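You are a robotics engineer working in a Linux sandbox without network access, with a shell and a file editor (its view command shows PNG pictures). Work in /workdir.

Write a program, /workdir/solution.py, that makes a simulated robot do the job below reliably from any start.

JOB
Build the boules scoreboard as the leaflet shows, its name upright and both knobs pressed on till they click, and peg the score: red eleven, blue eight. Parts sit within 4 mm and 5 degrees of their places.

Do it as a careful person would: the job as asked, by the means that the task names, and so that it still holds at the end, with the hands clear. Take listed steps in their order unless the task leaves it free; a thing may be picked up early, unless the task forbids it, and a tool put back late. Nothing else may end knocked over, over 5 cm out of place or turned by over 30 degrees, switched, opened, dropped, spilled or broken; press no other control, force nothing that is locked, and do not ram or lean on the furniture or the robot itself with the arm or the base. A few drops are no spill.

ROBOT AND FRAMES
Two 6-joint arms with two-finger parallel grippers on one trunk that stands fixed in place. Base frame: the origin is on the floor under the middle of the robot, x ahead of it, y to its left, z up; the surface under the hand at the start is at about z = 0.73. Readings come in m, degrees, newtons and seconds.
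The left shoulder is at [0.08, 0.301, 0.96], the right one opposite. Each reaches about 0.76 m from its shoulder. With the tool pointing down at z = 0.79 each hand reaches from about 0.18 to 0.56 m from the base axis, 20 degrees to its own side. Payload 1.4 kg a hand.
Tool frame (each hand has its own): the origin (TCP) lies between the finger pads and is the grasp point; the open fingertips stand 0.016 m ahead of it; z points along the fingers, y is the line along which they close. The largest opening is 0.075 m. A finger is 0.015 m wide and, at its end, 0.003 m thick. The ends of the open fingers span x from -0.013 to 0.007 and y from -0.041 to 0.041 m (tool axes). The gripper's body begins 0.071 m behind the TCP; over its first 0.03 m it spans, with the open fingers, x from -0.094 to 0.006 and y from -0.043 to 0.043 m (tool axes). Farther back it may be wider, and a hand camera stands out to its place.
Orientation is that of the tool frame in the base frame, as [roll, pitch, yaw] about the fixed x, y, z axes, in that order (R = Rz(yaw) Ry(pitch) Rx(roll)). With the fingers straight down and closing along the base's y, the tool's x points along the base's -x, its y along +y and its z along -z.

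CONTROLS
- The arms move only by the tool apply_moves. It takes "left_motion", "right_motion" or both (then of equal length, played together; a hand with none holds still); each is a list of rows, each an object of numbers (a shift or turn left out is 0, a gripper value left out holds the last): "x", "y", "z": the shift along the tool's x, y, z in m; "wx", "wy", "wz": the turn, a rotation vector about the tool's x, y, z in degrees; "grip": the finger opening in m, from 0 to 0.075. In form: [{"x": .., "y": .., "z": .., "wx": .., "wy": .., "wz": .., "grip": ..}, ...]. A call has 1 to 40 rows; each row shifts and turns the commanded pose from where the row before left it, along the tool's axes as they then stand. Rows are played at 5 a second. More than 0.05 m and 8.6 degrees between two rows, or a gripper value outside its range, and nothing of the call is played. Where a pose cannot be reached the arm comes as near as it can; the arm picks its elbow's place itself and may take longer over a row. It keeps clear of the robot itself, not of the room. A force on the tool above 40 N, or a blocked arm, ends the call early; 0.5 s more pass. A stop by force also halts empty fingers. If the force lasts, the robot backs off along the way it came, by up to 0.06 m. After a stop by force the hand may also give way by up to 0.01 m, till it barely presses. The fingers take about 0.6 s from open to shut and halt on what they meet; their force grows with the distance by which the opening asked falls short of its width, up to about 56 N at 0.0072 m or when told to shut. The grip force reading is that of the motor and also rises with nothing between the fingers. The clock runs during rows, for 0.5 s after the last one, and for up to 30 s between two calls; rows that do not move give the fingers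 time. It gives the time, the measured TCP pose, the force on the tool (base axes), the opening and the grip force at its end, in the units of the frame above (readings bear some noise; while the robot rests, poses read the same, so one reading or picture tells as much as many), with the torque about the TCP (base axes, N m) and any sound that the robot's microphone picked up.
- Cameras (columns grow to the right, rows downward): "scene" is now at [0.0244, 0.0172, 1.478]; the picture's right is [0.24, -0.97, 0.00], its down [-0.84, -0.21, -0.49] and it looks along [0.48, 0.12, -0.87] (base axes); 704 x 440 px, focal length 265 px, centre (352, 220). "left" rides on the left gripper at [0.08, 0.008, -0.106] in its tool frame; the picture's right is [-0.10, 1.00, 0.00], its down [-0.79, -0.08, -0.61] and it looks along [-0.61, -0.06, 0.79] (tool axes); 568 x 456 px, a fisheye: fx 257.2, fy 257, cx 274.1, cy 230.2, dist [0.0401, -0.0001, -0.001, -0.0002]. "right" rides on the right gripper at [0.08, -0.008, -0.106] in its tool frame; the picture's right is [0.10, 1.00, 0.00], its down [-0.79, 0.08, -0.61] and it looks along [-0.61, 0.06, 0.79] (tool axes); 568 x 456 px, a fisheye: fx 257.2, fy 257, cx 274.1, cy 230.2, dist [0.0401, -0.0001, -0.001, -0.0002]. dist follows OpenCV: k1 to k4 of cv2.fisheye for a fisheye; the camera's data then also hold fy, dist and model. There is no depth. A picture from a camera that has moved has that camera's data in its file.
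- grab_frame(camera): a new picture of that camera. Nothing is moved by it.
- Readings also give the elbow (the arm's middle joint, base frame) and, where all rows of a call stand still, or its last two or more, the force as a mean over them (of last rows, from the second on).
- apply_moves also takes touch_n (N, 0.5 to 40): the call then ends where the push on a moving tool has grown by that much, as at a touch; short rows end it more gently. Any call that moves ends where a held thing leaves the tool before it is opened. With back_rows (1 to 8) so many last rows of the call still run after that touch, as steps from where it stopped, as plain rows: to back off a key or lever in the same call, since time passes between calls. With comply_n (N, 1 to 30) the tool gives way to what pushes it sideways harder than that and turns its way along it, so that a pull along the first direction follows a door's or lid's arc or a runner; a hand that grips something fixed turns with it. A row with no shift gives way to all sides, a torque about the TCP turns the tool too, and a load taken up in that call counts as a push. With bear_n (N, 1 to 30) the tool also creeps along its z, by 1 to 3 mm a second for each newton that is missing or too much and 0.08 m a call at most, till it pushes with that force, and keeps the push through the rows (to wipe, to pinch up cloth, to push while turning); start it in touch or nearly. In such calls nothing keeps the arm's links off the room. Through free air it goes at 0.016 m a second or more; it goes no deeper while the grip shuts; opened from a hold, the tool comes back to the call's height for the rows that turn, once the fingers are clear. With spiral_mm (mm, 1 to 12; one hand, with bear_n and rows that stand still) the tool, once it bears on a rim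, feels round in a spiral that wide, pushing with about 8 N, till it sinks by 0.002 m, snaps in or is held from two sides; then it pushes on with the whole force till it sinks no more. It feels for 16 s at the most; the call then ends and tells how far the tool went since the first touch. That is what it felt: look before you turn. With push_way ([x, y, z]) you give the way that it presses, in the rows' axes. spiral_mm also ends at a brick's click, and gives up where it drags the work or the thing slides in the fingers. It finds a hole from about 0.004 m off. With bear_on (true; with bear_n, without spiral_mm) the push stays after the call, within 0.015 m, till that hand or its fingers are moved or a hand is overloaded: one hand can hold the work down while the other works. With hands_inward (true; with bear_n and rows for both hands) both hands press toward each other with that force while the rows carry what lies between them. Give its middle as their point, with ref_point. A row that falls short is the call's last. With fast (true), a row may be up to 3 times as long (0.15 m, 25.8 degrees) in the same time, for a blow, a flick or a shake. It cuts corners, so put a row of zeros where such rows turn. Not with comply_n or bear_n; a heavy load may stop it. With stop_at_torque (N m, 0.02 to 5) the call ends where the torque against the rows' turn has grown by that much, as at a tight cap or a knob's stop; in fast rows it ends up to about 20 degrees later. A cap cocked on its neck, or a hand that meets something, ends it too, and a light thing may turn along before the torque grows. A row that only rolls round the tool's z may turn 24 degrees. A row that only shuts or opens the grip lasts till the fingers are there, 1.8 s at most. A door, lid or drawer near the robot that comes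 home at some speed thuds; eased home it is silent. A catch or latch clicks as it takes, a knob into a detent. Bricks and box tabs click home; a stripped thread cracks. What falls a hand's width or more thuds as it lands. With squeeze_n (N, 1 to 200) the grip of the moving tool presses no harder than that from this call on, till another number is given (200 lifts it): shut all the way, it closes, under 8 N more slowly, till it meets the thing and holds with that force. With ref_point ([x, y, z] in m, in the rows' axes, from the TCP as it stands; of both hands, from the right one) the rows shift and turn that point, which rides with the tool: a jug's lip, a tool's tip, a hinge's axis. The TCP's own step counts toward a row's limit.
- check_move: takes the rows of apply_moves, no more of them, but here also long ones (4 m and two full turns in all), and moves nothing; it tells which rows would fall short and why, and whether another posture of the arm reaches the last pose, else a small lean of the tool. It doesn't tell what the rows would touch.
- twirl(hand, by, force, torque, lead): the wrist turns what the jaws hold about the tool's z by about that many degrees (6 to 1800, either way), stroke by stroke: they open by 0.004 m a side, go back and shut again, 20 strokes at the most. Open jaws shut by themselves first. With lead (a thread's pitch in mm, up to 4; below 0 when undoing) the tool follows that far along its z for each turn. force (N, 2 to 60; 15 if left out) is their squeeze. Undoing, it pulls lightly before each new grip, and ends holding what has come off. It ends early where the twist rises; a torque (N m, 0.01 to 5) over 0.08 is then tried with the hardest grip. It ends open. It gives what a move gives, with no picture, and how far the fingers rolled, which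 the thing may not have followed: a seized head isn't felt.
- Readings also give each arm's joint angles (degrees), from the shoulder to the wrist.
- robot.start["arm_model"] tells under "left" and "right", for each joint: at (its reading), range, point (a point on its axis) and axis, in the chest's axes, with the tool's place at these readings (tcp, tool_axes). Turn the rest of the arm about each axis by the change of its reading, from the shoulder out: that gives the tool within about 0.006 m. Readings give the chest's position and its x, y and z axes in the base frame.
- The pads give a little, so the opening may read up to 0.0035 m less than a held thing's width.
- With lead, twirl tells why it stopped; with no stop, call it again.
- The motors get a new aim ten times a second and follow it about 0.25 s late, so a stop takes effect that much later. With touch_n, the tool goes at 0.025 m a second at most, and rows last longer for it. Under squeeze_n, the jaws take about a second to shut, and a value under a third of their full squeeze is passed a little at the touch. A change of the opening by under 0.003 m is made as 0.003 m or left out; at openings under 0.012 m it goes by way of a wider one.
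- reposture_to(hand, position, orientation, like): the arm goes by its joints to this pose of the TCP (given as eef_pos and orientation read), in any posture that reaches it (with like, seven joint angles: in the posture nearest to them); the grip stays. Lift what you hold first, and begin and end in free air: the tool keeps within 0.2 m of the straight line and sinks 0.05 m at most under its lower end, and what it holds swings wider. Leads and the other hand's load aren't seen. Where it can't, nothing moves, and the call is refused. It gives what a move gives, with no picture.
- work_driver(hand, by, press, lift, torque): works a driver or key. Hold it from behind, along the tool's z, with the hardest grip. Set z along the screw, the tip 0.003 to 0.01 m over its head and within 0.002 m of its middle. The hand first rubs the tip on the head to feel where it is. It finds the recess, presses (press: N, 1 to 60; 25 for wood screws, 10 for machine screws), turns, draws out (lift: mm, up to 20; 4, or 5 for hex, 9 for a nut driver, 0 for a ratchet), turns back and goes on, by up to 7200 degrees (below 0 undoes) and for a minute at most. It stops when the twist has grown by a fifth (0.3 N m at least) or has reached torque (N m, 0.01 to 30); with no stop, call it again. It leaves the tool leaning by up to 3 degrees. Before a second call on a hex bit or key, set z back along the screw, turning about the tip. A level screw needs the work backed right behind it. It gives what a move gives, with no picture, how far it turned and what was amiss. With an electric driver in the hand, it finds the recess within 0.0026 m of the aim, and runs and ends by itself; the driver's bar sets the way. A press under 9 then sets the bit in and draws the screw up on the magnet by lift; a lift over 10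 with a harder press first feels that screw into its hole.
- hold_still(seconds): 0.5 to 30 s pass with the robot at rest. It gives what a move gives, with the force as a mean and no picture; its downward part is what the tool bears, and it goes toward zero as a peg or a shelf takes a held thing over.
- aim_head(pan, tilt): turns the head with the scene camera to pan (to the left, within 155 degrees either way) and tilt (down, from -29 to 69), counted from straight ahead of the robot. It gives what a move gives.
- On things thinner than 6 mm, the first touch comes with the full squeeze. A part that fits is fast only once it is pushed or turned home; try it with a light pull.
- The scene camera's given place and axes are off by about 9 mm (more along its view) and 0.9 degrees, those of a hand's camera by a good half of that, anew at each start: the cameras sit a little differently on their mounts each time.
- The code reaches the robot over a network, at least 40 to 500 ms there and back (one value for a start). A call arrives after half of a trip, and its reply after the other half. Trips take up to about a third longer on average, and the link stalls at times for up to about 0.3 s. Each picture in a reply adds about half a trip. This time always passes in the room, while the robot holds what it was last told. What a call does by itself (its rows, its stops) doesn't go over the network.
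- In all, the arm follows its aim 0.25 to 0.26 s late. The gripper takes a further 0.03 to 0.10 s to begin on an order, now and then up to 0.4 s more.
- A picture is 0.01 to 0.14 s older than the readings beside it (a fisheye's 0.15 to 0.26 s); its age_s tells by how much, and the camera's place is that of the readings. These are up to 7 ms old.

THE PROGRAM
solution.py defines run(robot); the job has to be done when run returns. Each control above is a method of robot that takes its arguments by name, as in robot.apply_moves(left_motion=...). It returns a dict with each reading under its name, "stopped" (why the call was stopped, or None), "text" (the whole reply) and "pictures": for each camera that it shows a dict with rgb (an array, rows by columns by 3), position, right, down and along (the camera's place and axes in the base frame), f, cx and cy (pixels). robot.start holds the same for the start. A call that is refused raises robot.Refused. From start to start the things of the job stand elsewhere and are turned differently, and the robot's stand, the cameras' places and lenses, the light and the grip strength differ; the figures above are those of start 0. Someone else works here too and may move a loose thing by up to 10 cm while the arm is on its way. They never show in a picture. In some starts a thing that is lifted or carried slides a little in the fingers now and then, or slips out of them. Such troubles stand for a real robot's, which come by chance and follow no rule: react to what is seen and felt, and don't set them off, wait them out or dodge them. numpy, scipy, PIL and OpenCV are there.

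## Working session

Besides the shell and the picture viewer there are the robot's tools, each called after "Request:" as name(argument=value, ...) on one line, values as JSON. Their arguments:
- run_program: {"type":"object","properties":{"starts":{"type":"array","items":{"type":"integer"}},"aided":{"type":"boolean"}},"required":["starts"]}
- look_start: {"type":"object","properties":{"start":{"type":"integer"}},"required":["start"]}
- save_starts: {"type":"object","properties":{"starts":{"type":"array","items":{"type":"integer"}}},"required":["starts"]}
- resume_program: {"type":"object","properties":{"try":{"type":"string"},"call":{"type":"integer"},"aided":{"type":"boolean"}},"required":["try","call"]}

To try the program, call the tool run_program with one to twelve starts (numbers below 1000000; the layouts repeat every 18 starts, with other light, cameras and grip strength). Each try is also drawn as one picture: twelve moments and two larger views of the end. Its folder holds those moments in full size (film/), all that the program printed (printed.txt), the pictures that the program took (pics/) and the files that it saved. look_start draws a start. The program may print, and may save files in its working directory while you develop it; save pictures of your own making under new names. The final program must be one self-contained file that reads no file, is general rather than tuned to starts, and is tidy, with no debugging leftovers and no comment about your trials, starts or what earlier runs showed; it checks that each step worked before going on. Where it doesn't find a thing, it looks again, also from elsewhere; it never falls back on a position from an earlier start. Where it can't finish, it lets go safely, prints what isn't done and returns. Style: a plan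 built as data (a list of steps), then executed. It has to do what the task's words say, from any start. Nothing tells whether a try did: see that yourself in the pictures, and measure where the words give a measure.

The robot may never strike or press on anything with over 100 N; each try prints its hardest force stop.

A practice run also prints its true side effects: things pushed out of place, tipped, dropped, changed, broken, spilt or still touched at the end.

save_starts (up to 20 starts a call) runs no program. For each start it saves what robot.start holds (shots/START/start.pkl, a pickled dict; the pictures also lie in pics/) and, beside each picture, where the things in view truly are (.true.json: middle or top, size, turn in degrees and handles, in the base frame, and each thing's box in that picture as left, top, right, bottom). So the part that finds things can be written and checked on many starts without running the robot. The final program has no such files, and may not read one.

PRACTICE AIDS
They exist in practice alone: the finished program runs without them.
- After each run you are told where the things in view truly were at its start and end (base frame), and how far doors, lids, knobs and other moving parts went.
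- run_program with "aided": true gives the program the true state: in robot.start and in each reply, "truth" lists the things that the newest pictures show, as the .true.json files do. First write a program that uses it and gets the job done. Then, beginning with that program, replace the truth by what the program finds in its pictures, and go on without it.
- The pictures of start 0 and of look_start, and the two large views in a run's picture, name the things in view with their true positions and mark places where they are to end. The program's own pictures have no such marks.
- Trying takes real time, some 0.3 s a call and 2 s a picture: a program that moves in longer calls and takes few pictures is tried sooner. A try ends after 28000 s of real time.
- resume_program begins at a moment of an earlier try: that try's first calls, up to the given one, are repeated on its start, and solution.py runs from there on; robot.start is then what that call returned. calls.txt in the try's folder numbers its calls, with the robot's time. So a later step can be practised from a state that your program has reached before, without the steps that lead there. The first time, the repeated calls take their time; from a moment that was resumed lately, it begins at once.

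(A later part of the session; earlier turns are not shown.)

```bash
cd /workdir; cat src/e_arms.py
```

```text
# ---------------------------------------------------------------- the arms

def read_pose(reply, hand):
    T = move(reply[hand + "_eef_pos"])
    T[:3, :3] = Rotation.from_euler("xyz", reply[hand + "_orientation"], degrees=True).as_matrix()
    return T


def hand_spheres(*gaps):
    """Spheres round the fingers at some openings, the palm and the camera, in the tool's frame."""
    rows = []
    for gap, (z, far, thick), side in itertools.product(gaps, FINGER_PROFILE, (-1, 1)):
        rows += [(x, side * (gap / MM + thick) / 2, z, thick / 2) for x in np.linspace(far + thick / 2, 8 - thick / 2, 3)]
    rows += [(x, y, -85, 25) for x in (-73, -43, -13) for y in (-23, 0, 23)]
    rows += [(-44, 0, z, 38) for z in (-125, -155, -185)]
    rows += [(x, 0, -122, 19) for x in (5, 30, 55)] + [(86, y, -117, 21) for y in (-7, 7)]
    return np.array(rows) * MM


def hand_berth():
    """The spheres that the robot keeps off its own body; it gives the back of the palm a wider berth."""
    spheres = hand_spheres(OPEN)
    spheres[:, 3] += 0.012 * (spheres[:, 0] < -0.07)
    return spheres[(spheres[:, 3] > 0.018) | (np.arange(len(spheres)) % 3 == 0)]


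class Arm:
    """An arm with its hand and camera. Each joint is a spring with friction, so its command has to lead it."""
    STIFFNESS = np.array([1.4, 1.4, 1.4, 0.175, 0.175, 0.175])      # N m a degree
    FRICTION = np.array([0.2, 0.3, 0.32, 0.33, 0.3, 0.28])          # degrees
    MOST_LEAD = np.array([7.3, 12.2, 12.2])

    def __init__(self, kalman, start, hand):
        self.hand, self.chain = hand, Chain(start, hand)
        self.order = self.chain.angles(read_pose(start, hand))
        self.trim, self.burden, self.grip = np.zeros(6), 0.0, None
        self.joints = Joints(kalman, self.chain, self.order)
        self.jitter = Frame(kalman, self.joints)
        self.tool = Frame(kalman, self.jitter, covariance=spread(0.8, 0.25))
        mount = CAMERA_MOUNTS[hand]
        self.camera = Frame(kalman, self.tool, mount, spread((5, 2.5, 5), 0.35, inv(mount)))
        self.jaws = Body(kalman, "jaws", Kind(jaw_shape(hand), "dark", [], SAME))
        self.jaws.parent, self.jaws.rel, self.load = self.tool, np.eye(4), None
        self.read(start)

    def read(self, reply):
        self.joints.read(self.chain.angles(read_pose(reply, self.hand)))
        self.jitter.settle(self.joints, np.eye(4), spread(0.12, 0.04))
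        self.gap = reply[self.hand + "_finger_gap"]

    @property
    def q(self):
        return self.joints.true

    @property
    def hold(self):
        """The tool's pose on its load; a foot that has drooped in the fingers comes level again as it is set down."""
        return self.grip if self.load.kind is KINDS["foot"] else inv(self.load.rel)

    def angles(self, T):
        """True joint angles for true poses of the tool."""
        return self.chain.angles(move(-self.joints.values[:3]) @ T @ inv(self.tool.rel))

    def pose(self, q):
        return move(self.joints.values[:3]) @ self.chain.pose(q) @ self.tool.rel

    def polar(self, outward, radius, z, lean, roll=0.0):
        """Joint angles for a place round the arm's base, turned outward from straight ahead."""
        return self.angles(shift(*self.chain.base[:2]) @ turn(Z, -self.chain.side * outward) @ shift(radius, 0, z)
                           @ hand_axes(0, lean, roll))

    def spheres(self, q, hand, as_read=False):
        """Centres and radii along the arm, from the shoulder to the given spheres of the hand."""
        shoulder, elbow, end, wrist, tool = self.chain.links(q + (self.joints.q - self.q) * as_read)
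        parts = [(shoulder, [(0, 0, z, 0.052) for z in np.linspace(0, self.chain.upper, 6)]),
                 (elbow, [(x, 0, 0, 0.05) for x in np.linspace(0.05, self.chain.fore, 5)]),
                 (end, [(self.chain.neck, 0, z, 0.038) for z in (0.025, 0.065)]), (tool, hand)]
        centres = np.concatenate([apply(T, np.array(rows)[:, :3]) for T, rows in parts], -2)
        return centres + self.joints.values[:3] * (not as_read), np.concatenate([np.array(rows)[:, 3] for _, rows in parts])

    def solids(self):
        """What of the arm can hide things from a camera."""
        shoulder, elbow, end, _, _ = move(self.joints.values[:3]) @ np.array(self.chain.links(self.q))
        return ([(LIMB, shoulder @ turn(Y, -90)), (LIMB, elbow), (WRIST, end), (PALM, self.tool.pose)]
                + [(shape, self.tool.pose @ shift(y=side * self.gap / 2)) for side, shape in FINGERS.items()])

    def strain(self, q, force, point):
        """The leads at which the joints press with a force at a point of the tool."""
        lever = self.chain.pose(q)[:3, :3] @ point
        return np.degrees(self.chain.jacobian(q)).T @ np.r_[force, np.cross(lever, force)] / self.STIFFNESS

    def swing(self, way, point):
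        """How far aside a point of the tool goes for each newton along a way, when nothing holds against it."""
        give = apply(self.pose(self.q + self.strain(self.q, way, point)), point) - apply(self.pose(self.q), point)
        return norm(np.cross(give, way))

    def strength(self, q):
        """The newtons with which the tool can press down before the elbow or the wrist counts as blocked."""
        _, elbow, end, wrist, tool = self.chain.links(q)
        levers = [np.abs(np.cross(tool[..., :3, 3] - T[..., :3, 3], T[..., :3, axis])[..., 2]) + 1e-3
                  for T, axis in ((elbow, 1), (end, 1), (wrist, 2))]
        return (self.MOST_LEAD * self.STIFFNESS[2:5] / np.stack(levers, -1)).min(-1)

    def bias(self, q):
        """The leads that hold the arm and its load still."""
        return self.trim + (self.strain(q, self.burden * Z, self.load.rel[:3] @ np.r_[self.load.shape.middle, 1]) if self.load else 0)

    def friction(self, q):
        """The shoulder's grows with the weight that it holds out."""
        return self.FRICTION * (1 + np.eye(6)[1] * ramp(q[1], -20, 100) * 2.2)

    def orders(self, path, rubs=True):
        """The commands that make the joints follow a path of true angles."""
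        orders, last = [], self.joints.q
        way = np.clip((self.order - last - self.bias(self.q)) / self.friction(last), -1, 1) * rubs
        for true in path:
            q = self.joints.reading_for(true)
            moves = np.abs(q - last) > 0.025
            way, last = np.where(moves, np.sign(q - last) * rubs, way), np.where(moves, q, last)
            orders.append(last + way * self.friction(q) + self.bias(true))
        return np.array(orders)

    def rows(self, orders):
        """Rows for commands, with the command that each one leads to; long steps are split."""
        rows, last = [], self.order
        for order in np.clip(orders, self.chain.low + 0.3, self.chain.high - 0.3):
            distance, degrees = apart(self.chain.pose(last), self.chain.pose(order))
            for q in np.linspace(last, order, 2 + int(max(distance / 0.046, degrees / 8)))[1:]:
                step, last = untwist(inv(self.chain.pose(last)) @ self.chain.pose(q)), q
                rows.append((dict(zip(("x", "y", "z", "wx", "wy", "wz"), np.r_[step[:3], np.degrees(step[3:])].tolist())), q))
        return rows


# ---------------------------------------------------------------- the table as it is known

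LOOSE = spread((12, 12, 0.2), (0.1, 0.1, 12))
NUDGED = spread((4, 4, 0.1), (0.05, 0.05, 4))
LAID = spread((2, 2, 0.2), (0.1, 0.1, 2))


def on_table(pose, covariance):
    """A covariance in the table's axes, in those of a pose."""
    R = np.kron(np.eye(2), pose[:3, :3].T)
    return R @ covariance @ R.T


def in_pads(grip, mm, degrees):
    """The covariance of a held thing that slides and swivels between the pads by about so much."""
    return adjoint(grip) @ spread((mm, 0.15 * mm, mm), (0.15 * degrees, degrees, 0.15 * degrees)) @ adjoint(grip).T


class World:
    """The robot's link, its cameras and all things on the table."""

    def __init__(self, robot):
        self.robot, self.kalman, self.whites, self.clicks = robot, Filter(), {}, 0
        self.arms = [Arm(self.kalman, robot.start, hand) for hand in HANDS]
        self.cameras = {arm.hand: arm.camera for arm in self.arms}
        self.cameras["scene"] = Frame(self.kalman, None, Picture(robot.start["pictures"]["scene"]).given, spread((6, 6, 9), 0.7))
        self.things = {name: Body(self.kalman, name, KINDS[kind]) for name, kind in PARTS.items()}
        for name, place in IN_HOLDER.items():
            self.things[name].settle(self.things["holder"], move(np.array(place) * MM), spread((1, 0.6, 0.4), (1, 0.5, 0.5)))
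        for hand in HANDS:
            self.track(View(self, self.cameras[hand], robot.start["pictures"][hand]))

    def known(self):
        return [body for body in self.things.values() if body.known]

    def family(self, body):
        return [body] + [other for other in self.things.values() if other is not body and other.rides_on(body)]

    def call(self, control, **arguments):
        try:
            reply = getattr(self.robot, control)(**arguments)
        except self.robot.Refused as refusal:
            raise Trouble(str(refusal)) from refusal
        for arm in self.arms:
            arm.read(reply)
        self.clicks += any(word in str(reply.get("heard")) for word in ("snap", "click"))
        return reply

    def hides(self, eye, points, but=()):
        solids = [(body.shape, body.pose, 0.0005) for body in self.known() if body not in but]
        solids += [(shape, T, 0.0015) for shape, T in [(TRUNK, np.eye(4))] + self.arms[0].solids() + self.arms[1].solids()]
        hidden = np.zeros(len(points), bool)
        for shape, T, grow in solids:
            T = inv(T)
            hidden |= shape.hides(apply(T, eye), apply(T, points), grow)
        return hidden

    def look(self, *cameras):
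        """New pictures, with all known things matched in them."""
        self.call("hold_still", seconds=0.5)
        pictures = [self.robot.grab_frame(camera=camera)["pictures"][camera] for camera in cameras]
        views = [View(self, self.cameras[camera], data) for camera, data in zip(cameras, pictures)]
        for body in self.things.values():
            body.fits = []
        for view in views:
            self.track(view)
        for arm in self.arms:
            if arm.load and not arm.load.trusted:
                self._follow_load(arm.load, sorted(views, key=lambda view: view.camera is not arm.camera))
        return views

    def track(self, view):
        for arm in self.arms:
            if view.camera is arm.camera and arm.gap > OPEN - 0.001 and not arm.load:
                self._learn(view, arm.jaws, view.fit(arm.jaws))
        # The clearest things come first, since each one tells better where the camera is.
        fits = [(view.fit(body), body) for body in self.known() if all(body is not arm.load for arm in self.arms)]
        for _, body in sorted([pair for pair in fits if pair[0]], key=lambda pair: -pair[0].merit):
            self._follow(view, body)

    def _learn(self, view, body, fit):
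        if fit and fit.length >= 20:
            body.fits.append(fit)
            if fit.quality > FAIR and fit.surprise < 30:
                trust = 0.05 if body.kind is KINDS["leaflet"] else float(ramp(fit.quality, 0.25, 0.6))
                self.kalman.update(view.coupling(body), trust * fit.H, trust * fit.b)

    def _follow(self, view, body):
        """Matches a thing that may have been nudged."""
        fit = view.fit(body)
        if fit and fit.length > 50 and (fit.quality < 0.55 or fit.surprise > 20):
            leeway = spread(1.5, 2) if body.parent else on_table(body.pose, NUDGED)
            other = view.fit(body, leeway)
            if other and other.quality > max(fit.quality + 0.1 * (fit.surprise <= 20) - 0.02, 0.5) and other.surprise < 16:
                body.loosen(leeway)
                fit = other
        self._learn(view, body, fit)

    def _follow_load(self, body, views):
        """Matches a held thing, which is only taken to have slid where the pictures together clearly speak for that."""
        doubts = {view: view.doubt(body) for view in views}

        def story(order, leeway):
            pose, surprise = body.pose, 0.0
            for view in order:
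                fit = view.match(body, pose, leeway + doubts[view])
                if fit and fit.length >= 20 and fit.quality > FAIR:
                    pose, surprise = pose @ twist(fit.shift), surprise + fit.surprise
                    leeway = np.linalg.solve(np.eye(6) + leeway @ fit.H, leeway)
            fits = filter(None, (view.match(body, pose, 0.2 * doubts[view]) for view in views))
            return sum(fit.merit for fit in fits) - 0.1 * surprise, pose, leeway

        fits = filter(None, (view.fit(body) for view in views))
        if any(fit.length > 40 and (fit.quality < 0.6 or fit.surprise > 12) for fit in fits):
            slides = [story(order, in_pads(inv(body.rel), 4 * scale, 7 * scale))
                      for scale in (1, 2.5) for order in itertools.permutations(views)]
            merit, pose, leeway = max(slides, key=lambda slide: slide[0])
            if merit > story(views, np.zeros((6, 6)))[0] + 1.6:
                body.rel = inv(body.parent.pose) @ pose
                body.loosen(leeway)
        for view in views:
            self._learn(view, body, view.fit(body))

    def lay(self, body, pose, covariance):
        """Takes a thing to lie loose in a pose, with a covariance in the table's axes."""
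        body.settle(None, pose, on_table(pose, covariance))

    def bases(self, body):
        """What a thing may lie on, besides the table."""
        return [self.things[name] for name in ("foot", "holder") if body.tumbled and body.size < 0.08]

    def level(self, body, points):
        """The height of what bears a thing at some places."""
        levels = np.full(np.shape(points)[:-1], TABLE)
        for base in self.bases(body):
            high = base.shape.blocks[0][1]
            levels[(np.abs(apply(inv(base.pose), points)[..., :2]) < high[:2]).all(-1)] = TABLE + high[2]
        return levels

    def at_rest(self, body):
        """The nearest pose in which a thing lies still; a round thing is spun about its axis to suit."""
        pose = move(body.centre) if body.kind is KINDS["jack"] else body.pose
        if body.kind.twins is ROUND and abs(pose[2, 2]) < 0.9:
            pose = pose @ turn(Z, heading(pose[2, :2]) + 90)
        rest = max(body.kind.rests, key=lambda rest: rest[2, :3] @ pose[2, :3])
        R = (pose @ inv(rest))[:3, :3]
        return shift(*body.centre[:2], self.level(body, body.centre)) @ turn(Z, heading(R[:2, 0] + (R[1, 1], -R[0, 1]))) @ rest

    def merit(self, body):
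        """Above 0 where the newest pictures showed it where it is thought to be, and 0 if they couldn't show it."""
        return sum(fit.merit for fit in body.fits if fit.length > 25)

    def _seeds(self, view, body, rest, level, near):
        """Poses on a level where the picture has the thing's stuff in the thing's size."""
        pitch = 0.003
        outline = apply(rest, corners(*body.shape.blocks[0]))
        half = np.abs(outline[:, :2]).max(0)
        height = np.interp(0.7 if half.max() > 0.02 else 0.45, (0, 1), (outline[:, 2].min(), outline[:, 2].max()))
        x, y = np.meshgrid(np.arange(0.0, 0.9, pitch), np.arange(-0.55, 0.85, pitch))
        points = np.dstack([x, y, np.full(x.shape, level + height)])
        pixels = view.pixels(points)
        stuff, plain, dark = (sample(view.picture.likeness(cue), pixels) for cue in (body.kind.cue, "plain", "dark"))
        if body.kind.cue in SHADES:
            disc = cv2.getStructuringElement(cv2.MORPH_ELLIPSE, (2 * int(half.min() / pitch) + 11,) * 2)
            stuff = np.minimum(cv2.morphologyEx(stuff, cv2.MORPH_TOPHAT, disc), 1) * np.maximum(plain, 0.5)
        elif body.kind.cue == "brown":
            stuff *= ramp(dark, 0.5, 1.5)
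        u, v = np.meshgrid(*[span(norm(half) + 0.012, pitch)] * 2)
        yaws = np.arange(0, 180, 15) if half.max() > 0.02 else np.zeros(1)
        scores = []
        for yaw in np.radians(yaws):
            out = np.maximum(np.abs(u * math.cos(yaw) + v * math.sin(yaw)) - half[0], np.abs(v * math.cos(yaw) - u * math.sin(yaw)) - half[1])
            inside, rim = out < -0.001, (out > 0.003) & (out < 0.012)
            scores.append(cv2.filter2D(stuff, -1, inside / inside.sum() - rim / rim.sum()) * cv2.filter2D(plain + 0.5, -1, rim / rim.sum()))
        best = np.max(scores, 0) * view.picture.shows(pixels) * (np.hypot(x - near[0], y - near[1]) < near[2])
        size = 2 * int(max(half.min(), 0.012) / pitch) + 1
        rows, columns = np.nonzero((best == cv2.dilate(best, np.ones((size, size)))) & (best > 0.15))
        spots = points[rows, columns]
        reach = np.min([norm(spots[:, :2] - arm.chain.base[:2], axis=1) for arm in self.arms], 0)
        borne = (self.level(body, spots) == level) | (level == TABLE)
        free = borne & view.sees(spots, self.family(body)) & (reach < 0.7 + 0.2 * (not body.kind.grips)) & ((spots[:, 0] > 0.17) | (np.abs(spots[:, 1]) > 0.45))
        ways = (0, 180) if len(yaws) > 1 else (0,) if abs(rest[2, 2]) > 0.9 else range(0, 360, 30)
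        return [shift(spots[k, 0], spots[k, 1], level) @ turn(Z, yaws[np.argmax(scores, 0)[rows[k], columns[k]]] + way) @ rest
                for k in np.argsort(-best[rows, columns] * free)[:min(free.sum(), 8 if len(ways) == 1 else 4)] for way in ways]

    def best_guess(self, body, views, guesses, loose=False):
        """The pose that the pictures speak for most, or None; each guess has a view, a pose and a covariance."""
        family, found = self.family(body), []
        before = body.parent, body.rel, [member.known for member in family]
        body.parent = None
        for member in family:
            member.known = True
        for view, pose, covariance in guesses:
            body.rel = pose
            fit = view.match(body, pose, covariance)
            if fit and fit.quality > FAIR:
                body.rel = pose @ twist(fit.shift)
                if not (loose and self.crowded(body, body.rel, -0.004)):
                    fits = [other.match(member, member.pose, spread(1.5, 1)) for other in views for member in family]
                    found.append((sum(fit.merit for fit in fits if fit), body.rel))
        body.parent, body.rel = before[:2]
        for member, known in zip(family, before[2]):
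            member.known = known
        merit, pose = max(found, key=lambda pair: pair[0], default=(0, None))
        return pose if merit > 0.05 * (body.size / MM) ** 0.65 else None

    def adopt(self, body, views):
        """Follows a thing that was found anew."""
        for member in self.family(body):
            member.known, member.fits = True, []
        for member, view in itertools.product(self.family(body), views):
            self._follow(view, member)

    def search(self, body, views, near=(0.4, 0.1, 1.0)):
        """Looks for a thing lying loose near a place (x, y, radius); whether it was found."""
        wide = spread((7, 7, 0.2), (0.1, 0.1, 12)) if body.size < 0.06 else LOOSE
        rests = body.kind.rests if body.tumbled else body.kind.rests[:1]
        levels = [TABLE] + [TABLE + base.shape.blocks[0][1][2] for base in self.bases(body)]
        guesses = [(view, pose, on_table(pose, wide)) for view, rest, level in itertools.product(views, rests, levels)
                   for pose in self._seeds(view, body, rest, level, near)]
        pose = self.best_guess(body, views, guesses, loose=True)
        if pose is not None:
            self.lay(body, pose, LOOSE if body.size > 0.2 else spread((8, 8, 0.2), (0.5, 0.5, 10)))
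            self.adopt(body, views)
        return pose is not None

    def spot(self, body, views, parent, poses, covariance):
        """Looks for a thing in some poses on another; whether it was found."""
        pose = self.best_guess(body, views, [(view, pose, covariance) for view in views for pose in poses])
        if pose is not None:
            body.settle(parent, inv(parent.pose) @ pose, covariance)
            self.adopt(body, views)
        return pose is not None

    def crowded(self, body, poses, margin, others=None):
        """Whether a thing in these poses comes nearer than a margin to others."""
        spheres = body.shape.spheres()
        others = [other for other in self.known() if not other.rides_on(body)] if others is None else others
        blocks = [(other.pose, *block) for other in others for block in other.shape.blocks]
        return distances(apply(poses, spheres[:, :3]), spheres[:, 3], blocks) < margin


def distances(centres, radii, blocks):
    """For each set of spheres, the least gap to any of the blocks (pose, low, high), up to 5 cm."""
    points, sizes = centres.reshape(-1, 3), np.broadcast_to(radii, centres.shape[:-1]).ravel()
    gaps = np.full(len(points), 0.05)
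    for T, low, high in blocks:
        middle, half = apply(T, (low + high) / 2), (high - low) / 2
        extent = np.abs(T[:3, :3]) @ half + 0.05
        k = np.nonzero(points[:, 2] - sizes < middle[2] + extent[2])[0]
        k = k[(np.abs(points[k, :2] - middle[:2]) - sizes[k, None] < extent[:2]).all(1)]
        if len(k):
            out = np.abs((points[k] - middle) @ T[:3, :3]) - half
            gaps[k] = np.minimum(gaps[k], norm(np.maximum(out, 0), axis=1) + np.minimum(out.max(1), 0) - sizes[k])
    return gaps.reshape(centres.shape[:-1]).min(-1)
```

```bash
cd /workdir; cat src/f_paths.py
```

```text
# ---------------------------------------------------------------- paths and moves

STRIDE = np.array([7, 7, 6, 4, 3, 2]) * MM      # about how far a degree of each joint moves the hand
STANDOFF = 0.045                                # from where the fingers go straight to a thing


@dataclass(eq=False)
class Ghost:
    """A shape where a thing is going to be, or may still be."""
    shape: Shape
    pose: np.ndarray


def blocks_of(solids, grow=0.0):
    return [(T, low - grow, high + grow) for shape, T in solids for low, high in shape.blocks]


class Space:
    """What an arm has to keep clear of: the table, some things, the robot and perhaps the other arm."""
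    BERTH = hand_berth()

    def __init__(self, arm, gaps, things, other=None, load=None):
        self.arm, self.spheres = arm, hand_spheres(*gaps)
        if load:
            spheres = load.shape.spheres()
            self.spheres = np.vstack([self.spheres, np.c_[apply(load.rel, spheres[:, :3]), 1.2 * spheres[:, 3]]])
        self.blocks = blocks_of([(thing.shape, thing.pose) for thing in things]) + blocks_of(other.solids() if other else [], 0.012)

    def gaps(self, q, tips_down=False):
        """The least gaps to the things and the table; with tips_down the fingers may just touch the table."""
        centres, radii = self.arm.spheres(q, self.spheres)
        heights = centres[..., 2] - radii - TABLE
        if tips_down:
            heights[(radii < 0.006) & (heights > -0.0005)] = 1.0
        radii = radii + 0.003 * (radii > 0.018)
        return np.minimum(heights.min(-1) - 0.003, distances(centres, radii, self.blocks))

    def freedom(self, q):
        """Above 0 where the arm is off its joints' limits, the trunk and itself."""
        centres, radii = self.arm.spheres(q, self.BERTH, as_read=True)
        trunk = distances(centres[..., 8:, :], radii[8:], blocks_of([(TRUNK, np.eye(4))]))
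        own = norm(centres[..., 11:, None, :] - centres[..., None, :5, :], axis=-1) - radii[11:, None] - radii[:5]
        limits = self.arm.chain.slack(q + self.arm.joints.q - self.arm.q)
        return np.minimum(np.minimum(trunk - 0.008, own.min((-1, -2)) - 0.004), (limits - 2) * 0.003)

    def excess(self, q, margin):
        return np.minimum(self.gaps(q) - margin, self.freedom(q))

    def _waypoints(self, ends, count, random):
        """Joint angles near the ends and between them: some with the hand shifted, some with the arm drawn in."""
        q = ends[0] + np.clip(random.uniform(-0.4, 1.4, (count, 1)), 0, 1) * (ends[1] - ends[0])
        sizes, normal, uniform = random.uniform(0.05, 1, (count, 1)), random.normal, random.uniform
        steps = normal(size=(count, 3)) * 0.05 + uniform(0, 0.25, (count, 1)) * Z
        shifted = self.arm.angles(move(sizes * steps) @ self.arm.pose(q) @ move(-sizes * uniform(0, 0.15, (count, 1)) * Z))
        tucked = np.c_[q[:, 0], uniform(-30, 10, count), uniform(70, 120, count), uniform(20, 70, count), np.full(count, 90), q[:, 5]]
        return np.vstack([shifted, q + sizes * (tucked - q)]) + np.tile(sizes, (2, 1)) * normal(size=(2 * count, 6)) * (5, 3, 3, 8, 10, 12)

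    def route(self, start, goal, random):
        """The corners of a clear way in joint angles, with the widest of some margins that there is a way for."""
        ends = np.array([start, goal])

        def length(*way):
            return norm(np.diff(way, axis=0) * STRIDE, axis=1).sum() + 0.05 * len(way)

        def clear(a, b):
            q = np.linspace(a, b, int(norm((b - a) * STRIDE) / 0.008) + 2)
            # Where an end is tight, the way has to widen from there.
            needed = (tight + 0.15 * norm((q[:, None] - ends) * STRIDE, axis=-1)).min(1)
            return (self.excess(q, margin) > np.minimum(needed, 0)).all()

        def cut(way):
            far = next((k for k in range(len(way) - 1, 1, -1) if clear(way[0], way[k])), 1)
            return way if len(way) < 3 else way[:1] + cut(way[far:])

        for margin, count in ((0.025, 50), (0.015, 80), (0.008, 250), (0.002, 400)):
            tight = self.excess(ends, margin) - 0.002
            if clear(start, goal):
                return ends
            nodes, trees, found = self._waypoints(ends, count, random), ([[start]], [[goal]]), []
            for node in random.permutation(nodes[self.excess(nodes, margin) > 0]):
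                ways = [next((way + [node] for way in sorted(tree, key=lambda way: length(way[-1], node))[:2] if clear(way[-1], node)), None)
                        for tree in trees]
                if all(ways):
                    found.append(cut(ways[0] + ways[1][-2::-1]))
                    if len(found) == 5:
                        break
                else:
                    for tree, way in zip(trees, ways):
                        tree += [way] if way else []
            if found:
                return min(found, key=lambda way: length(*way))
        raise NoWay("no clear way")


def eased(distance, degrees, pace):
    """The shares of a way that start and end gently; pace 1 is the fastest."""
    count = math.ceil(max(distance / 0.036, degrees / 6.2, 1e-6) / pace * math.pi / 2 + 0.5)
    return (1 - np.cos(np.linspace(0, math.pi, count + 1)[1:])) / 2


class Mover:
    """Moves the arms through the world."""

    def __init__(self, world):
        self.world, self.random = world, np.random.default_rng(1)
        self.ghosts = []         # of lost things

    def other(self, arm):
        return self.world.arms[arm is self.world.arms[0]]

    def space(self, arm):
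        things = [thing for thing in self.world.known() if thing is not arm.load]
        return Space(arm, [arm.gap], things + self.ghosts, self.other(arm), arm.load)

    def play(self, arm, orders):
        """Sends commands to an arm; the last reply."""
        steps = arm.rows(orders)
        for k in range(0, len(steps), 40):
            rows, orders = zip(*steps[k:k + 40])
            reply = self.world.call("apply_moves", **{arm.hand + "_motion": list(rows)})
            arm.order = orders[-1]
            if reply["stopped"] or "out of reach" in reply["text"]:
                arm.order = arm.joints.q
                raise Trouble(reply["stopped"] or "out of reach")
        return reply

    def fingers(self, arm, gap, **options):
        reply = self.world.call("apply_moves", **{arm.hand + "_motion": [{"grip": float(min(gap, OPEN))}]}, **options)
        if reply["stopped"] or "out of reach" in reply["text"]:
            arm.order = arm.joints.q
        return reply

    def travel(self, arm, goal):
        """Goes to joint angles round all that is in the way."""
        if norm((goal - arm.q) * STRIDE) < 0.012:
            return
        pace = 1.0 if not arm.load else 0.4 if arm.load.kind is KINDS["foot"] else 0.65
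        ends, path = self.space(arm).route(arm.q, goal, self.random), []
        for a, b in zip(ends, ends[1:]):
            poses = arm.pose(np.linspace(a, b, 11))
            path += [a + (b - a) * share for share in eased(*10 * np.max(apart(poses[1:], poses[:-1]), 1), pace)]
        arm.trim = np.zeros(6)
        self.play(arm, arm.orders(path))

    def straight(self, arm, pose, pace):
        path = arm.angles(between(arm.tool.pose, pose, eased(*apart(arm.tool.pose, pose), pace)))
        if not arm.chain.can_follow(np.vstack([arm.q, path]) + arm.joints.q - arm.q):
            raise NoWay("out of reach")
        return path

    def glide(self, arm, pose, pace=0.25):
        """Goes straight to a pose of the tool; the last reply."""
        return self.play(arm, arm.orders(self.straight(arm, pose, pace)))

    def approach(self, arm, pose, tolerance):
        """Glides to a pose, and drives on those joints that friction has left short, unless the table is met."""
        ways = np.sign(arm.angles(pose) - arm.q)
        for _ in range(4):
            if self.glide(arm, pose)[arm.hand + "_force"][2] > 6:
                return self.relax(arm)
            if apart(pose, arm.tool.pose)[0] < tolerance:
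                return
            errors = np.clip(arm.angles(pose) - arm.q, -1, 1)
            arm.trim, ways = arm.trim + 0.6 * errors * (np.sign(errors) == ways), np.sign(errors)

    def back_off(self, arm):
        """Draws open fingers back from a thing, or slides them off it aslant where there is no room for that."""
        space, turns = self.space(arm), turn(Y, [0, 25, -25, 50, -50, 75, -75])
        poses = arm.tool.pose @ turns @ shift(z=-STANDOFF) @ inv(turns)
        for k in np.argsort(space.excess(arm.angles(poses), -0.003) < 0, kind="stable"):
            try:
                return self.glide(arm, poses[k])
            except NoWay:
                continue

    def settle(self, arm, pose, tolerance, way, point=(0, 0, 0)):
        """Lines a point of the tool up with a pose along a way, in free air; a dying tremble frees the joints of their friction."""
        tremble = np.linspace(3, 0, 12)[:, None] * (-1) ** np.arange(12)[:, None] * arm.friction(arm.q)
        for gain in (0.7, 0.5, 0.3):
            miss = apply(pose, point) - apply(arm.tool.pose, point)
            if norm(miss - 0.6 * (miss @ way) * way) < tolerance and apart(pose, arm.tool.pose)[1] < 0.3 + 0.3 * tolerance / MM:
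                break
            orders = arm.orders(self.straight(arm, pose, 0.25), rubs=False)
            self.play(arm, np.vstack([orders, orders[-1] + tremble]))
            arm.trim = arm.trim + gain * np.clip(arm.angles(pose) - arm.q, -2, 2)

    def stir(self, arm, pose, point, way, force, radius, sway):
        """Bears on a point of the tool along a way, while it circles round its place and the tool sways about it (degrees: tilt, spin)."""
        time = np.arange(24) + self.random.uniform(0, 100)
        swell = np.interp(np.arange(24), [0, 14, 20, 23], [0.4, 1, 1, 0.2])
        centre, sideways = apply(pose, point), circle(way, 1)[0]
        offsets, tilts = (turn(way, time * rate)[:, :3, :3] @ sideways * swell[:, None] for rate in (45, -33))
        spins = swell * np.sin(time * 1.25)
        sways = np.array([twist(np.r_[0, 0, 0, np.radians(sway[0] * tilt + sway[1] * spin * way)]) for tilt, spin in zip(tilts, spins)])
        path = arm.angles(move(centre + radius * offsets) @ sways @ move(-centre) @ pose)
        self.play(arm, arm.orders(path) + ramp(np.arange(1, 25), 0, 4)[:, None] * arm.strain(path[0], force * way, point))

    def relax(self, arm, force=0 * Z):
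        """Lets whatever the hand touches take its load, and presses on it with no more than a force."""
        arm.burden = 0.0
        order = arm.joints.q + arm.trim + arm.strain(arm.q, force, np.zeros(3))
        self.play(arm, np.linspace(arm.order, order, 3 + int(np.abs(arm.order - order).max() / 3))[1:])

    def park(self, arm):
        self.travel(arm, arm.polar(80, 0.2, 0.99, 10))

    def viewpoints(self, arm, point, distance, space):
        """Joint angles at which an arm's camera has a point in clear view past its fingers, and the camera's poses."""
        count, uniform = 2500, self.random.uniform
        axes = hand_axes(heading(point - arm.chain.base) + uniform(-60, 60, count), uniform(-25, 85, count), uniform(-70, 70, count))
        sight = unit(np.c_[uniform(-0.4, 0.4, count), uniform(-0.65, -0.1, count), np.ones(count)]) * distance * uniform(0.8, 1.6, (count, 1))
        q = arm.angles(move(point) @ axes @ move(-apply(arm.camera.rel, sight)))
        q = q[arm.chain.slack(q) > 6]
        q = q[space.excess(q, 0.03) > 0]
        return q, arm.pose(q) @ arm.camera.rel

    def observe(self, arm, points, across, avoid=(), thing=None):
        """Brings an arm's camera to see some points, looking across the line of sight from another place; whether it could."""
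        space, centre = self.space(arm), np.mean(points, 0)
        space.blocks += blocks_of(avoid, 0.005)
        q, cameras = self.viewpoints(arm, centre, 0.17 + 0.4 * norm(points[-1] - points[0]), space)
        seen, eyes = apply(inv(cameras), points), cameras[:, :3, 3]
        sights = unit(centre - eyes)
        scores = ramp(angle(seen, Z), 46, 36).min(1) * ramp(seen[..., 1] / seen[..., 2], 0.3, 0).min(1) / norm(seen, axis=-1).max(1)
        scores *= (norm(np.cross(sights, unit(centre - across)), axis=1) + 0.4) * ramp(-sights[:, 2], -0.3, 0.35) * ramp(-sights[:, 2], 1.4, 0.7)
        probes = np.vstack([point + 0.008 * circle(Z, 6) + 0.004 * Z for point in points])
        best = np.argsort(-scores)[:60]
        scores = [scores[k] * (0.1 + np.mean(~self.world.hides(eyes[k], probes, [self.other(arm).load, thing]))) for k in best]
        for k in best[np.argsort(scores)[::-1][:3]]:
            try:
                self.travel(arm, q[k])
                return True
            except NoWay:
                continue
        return False
```

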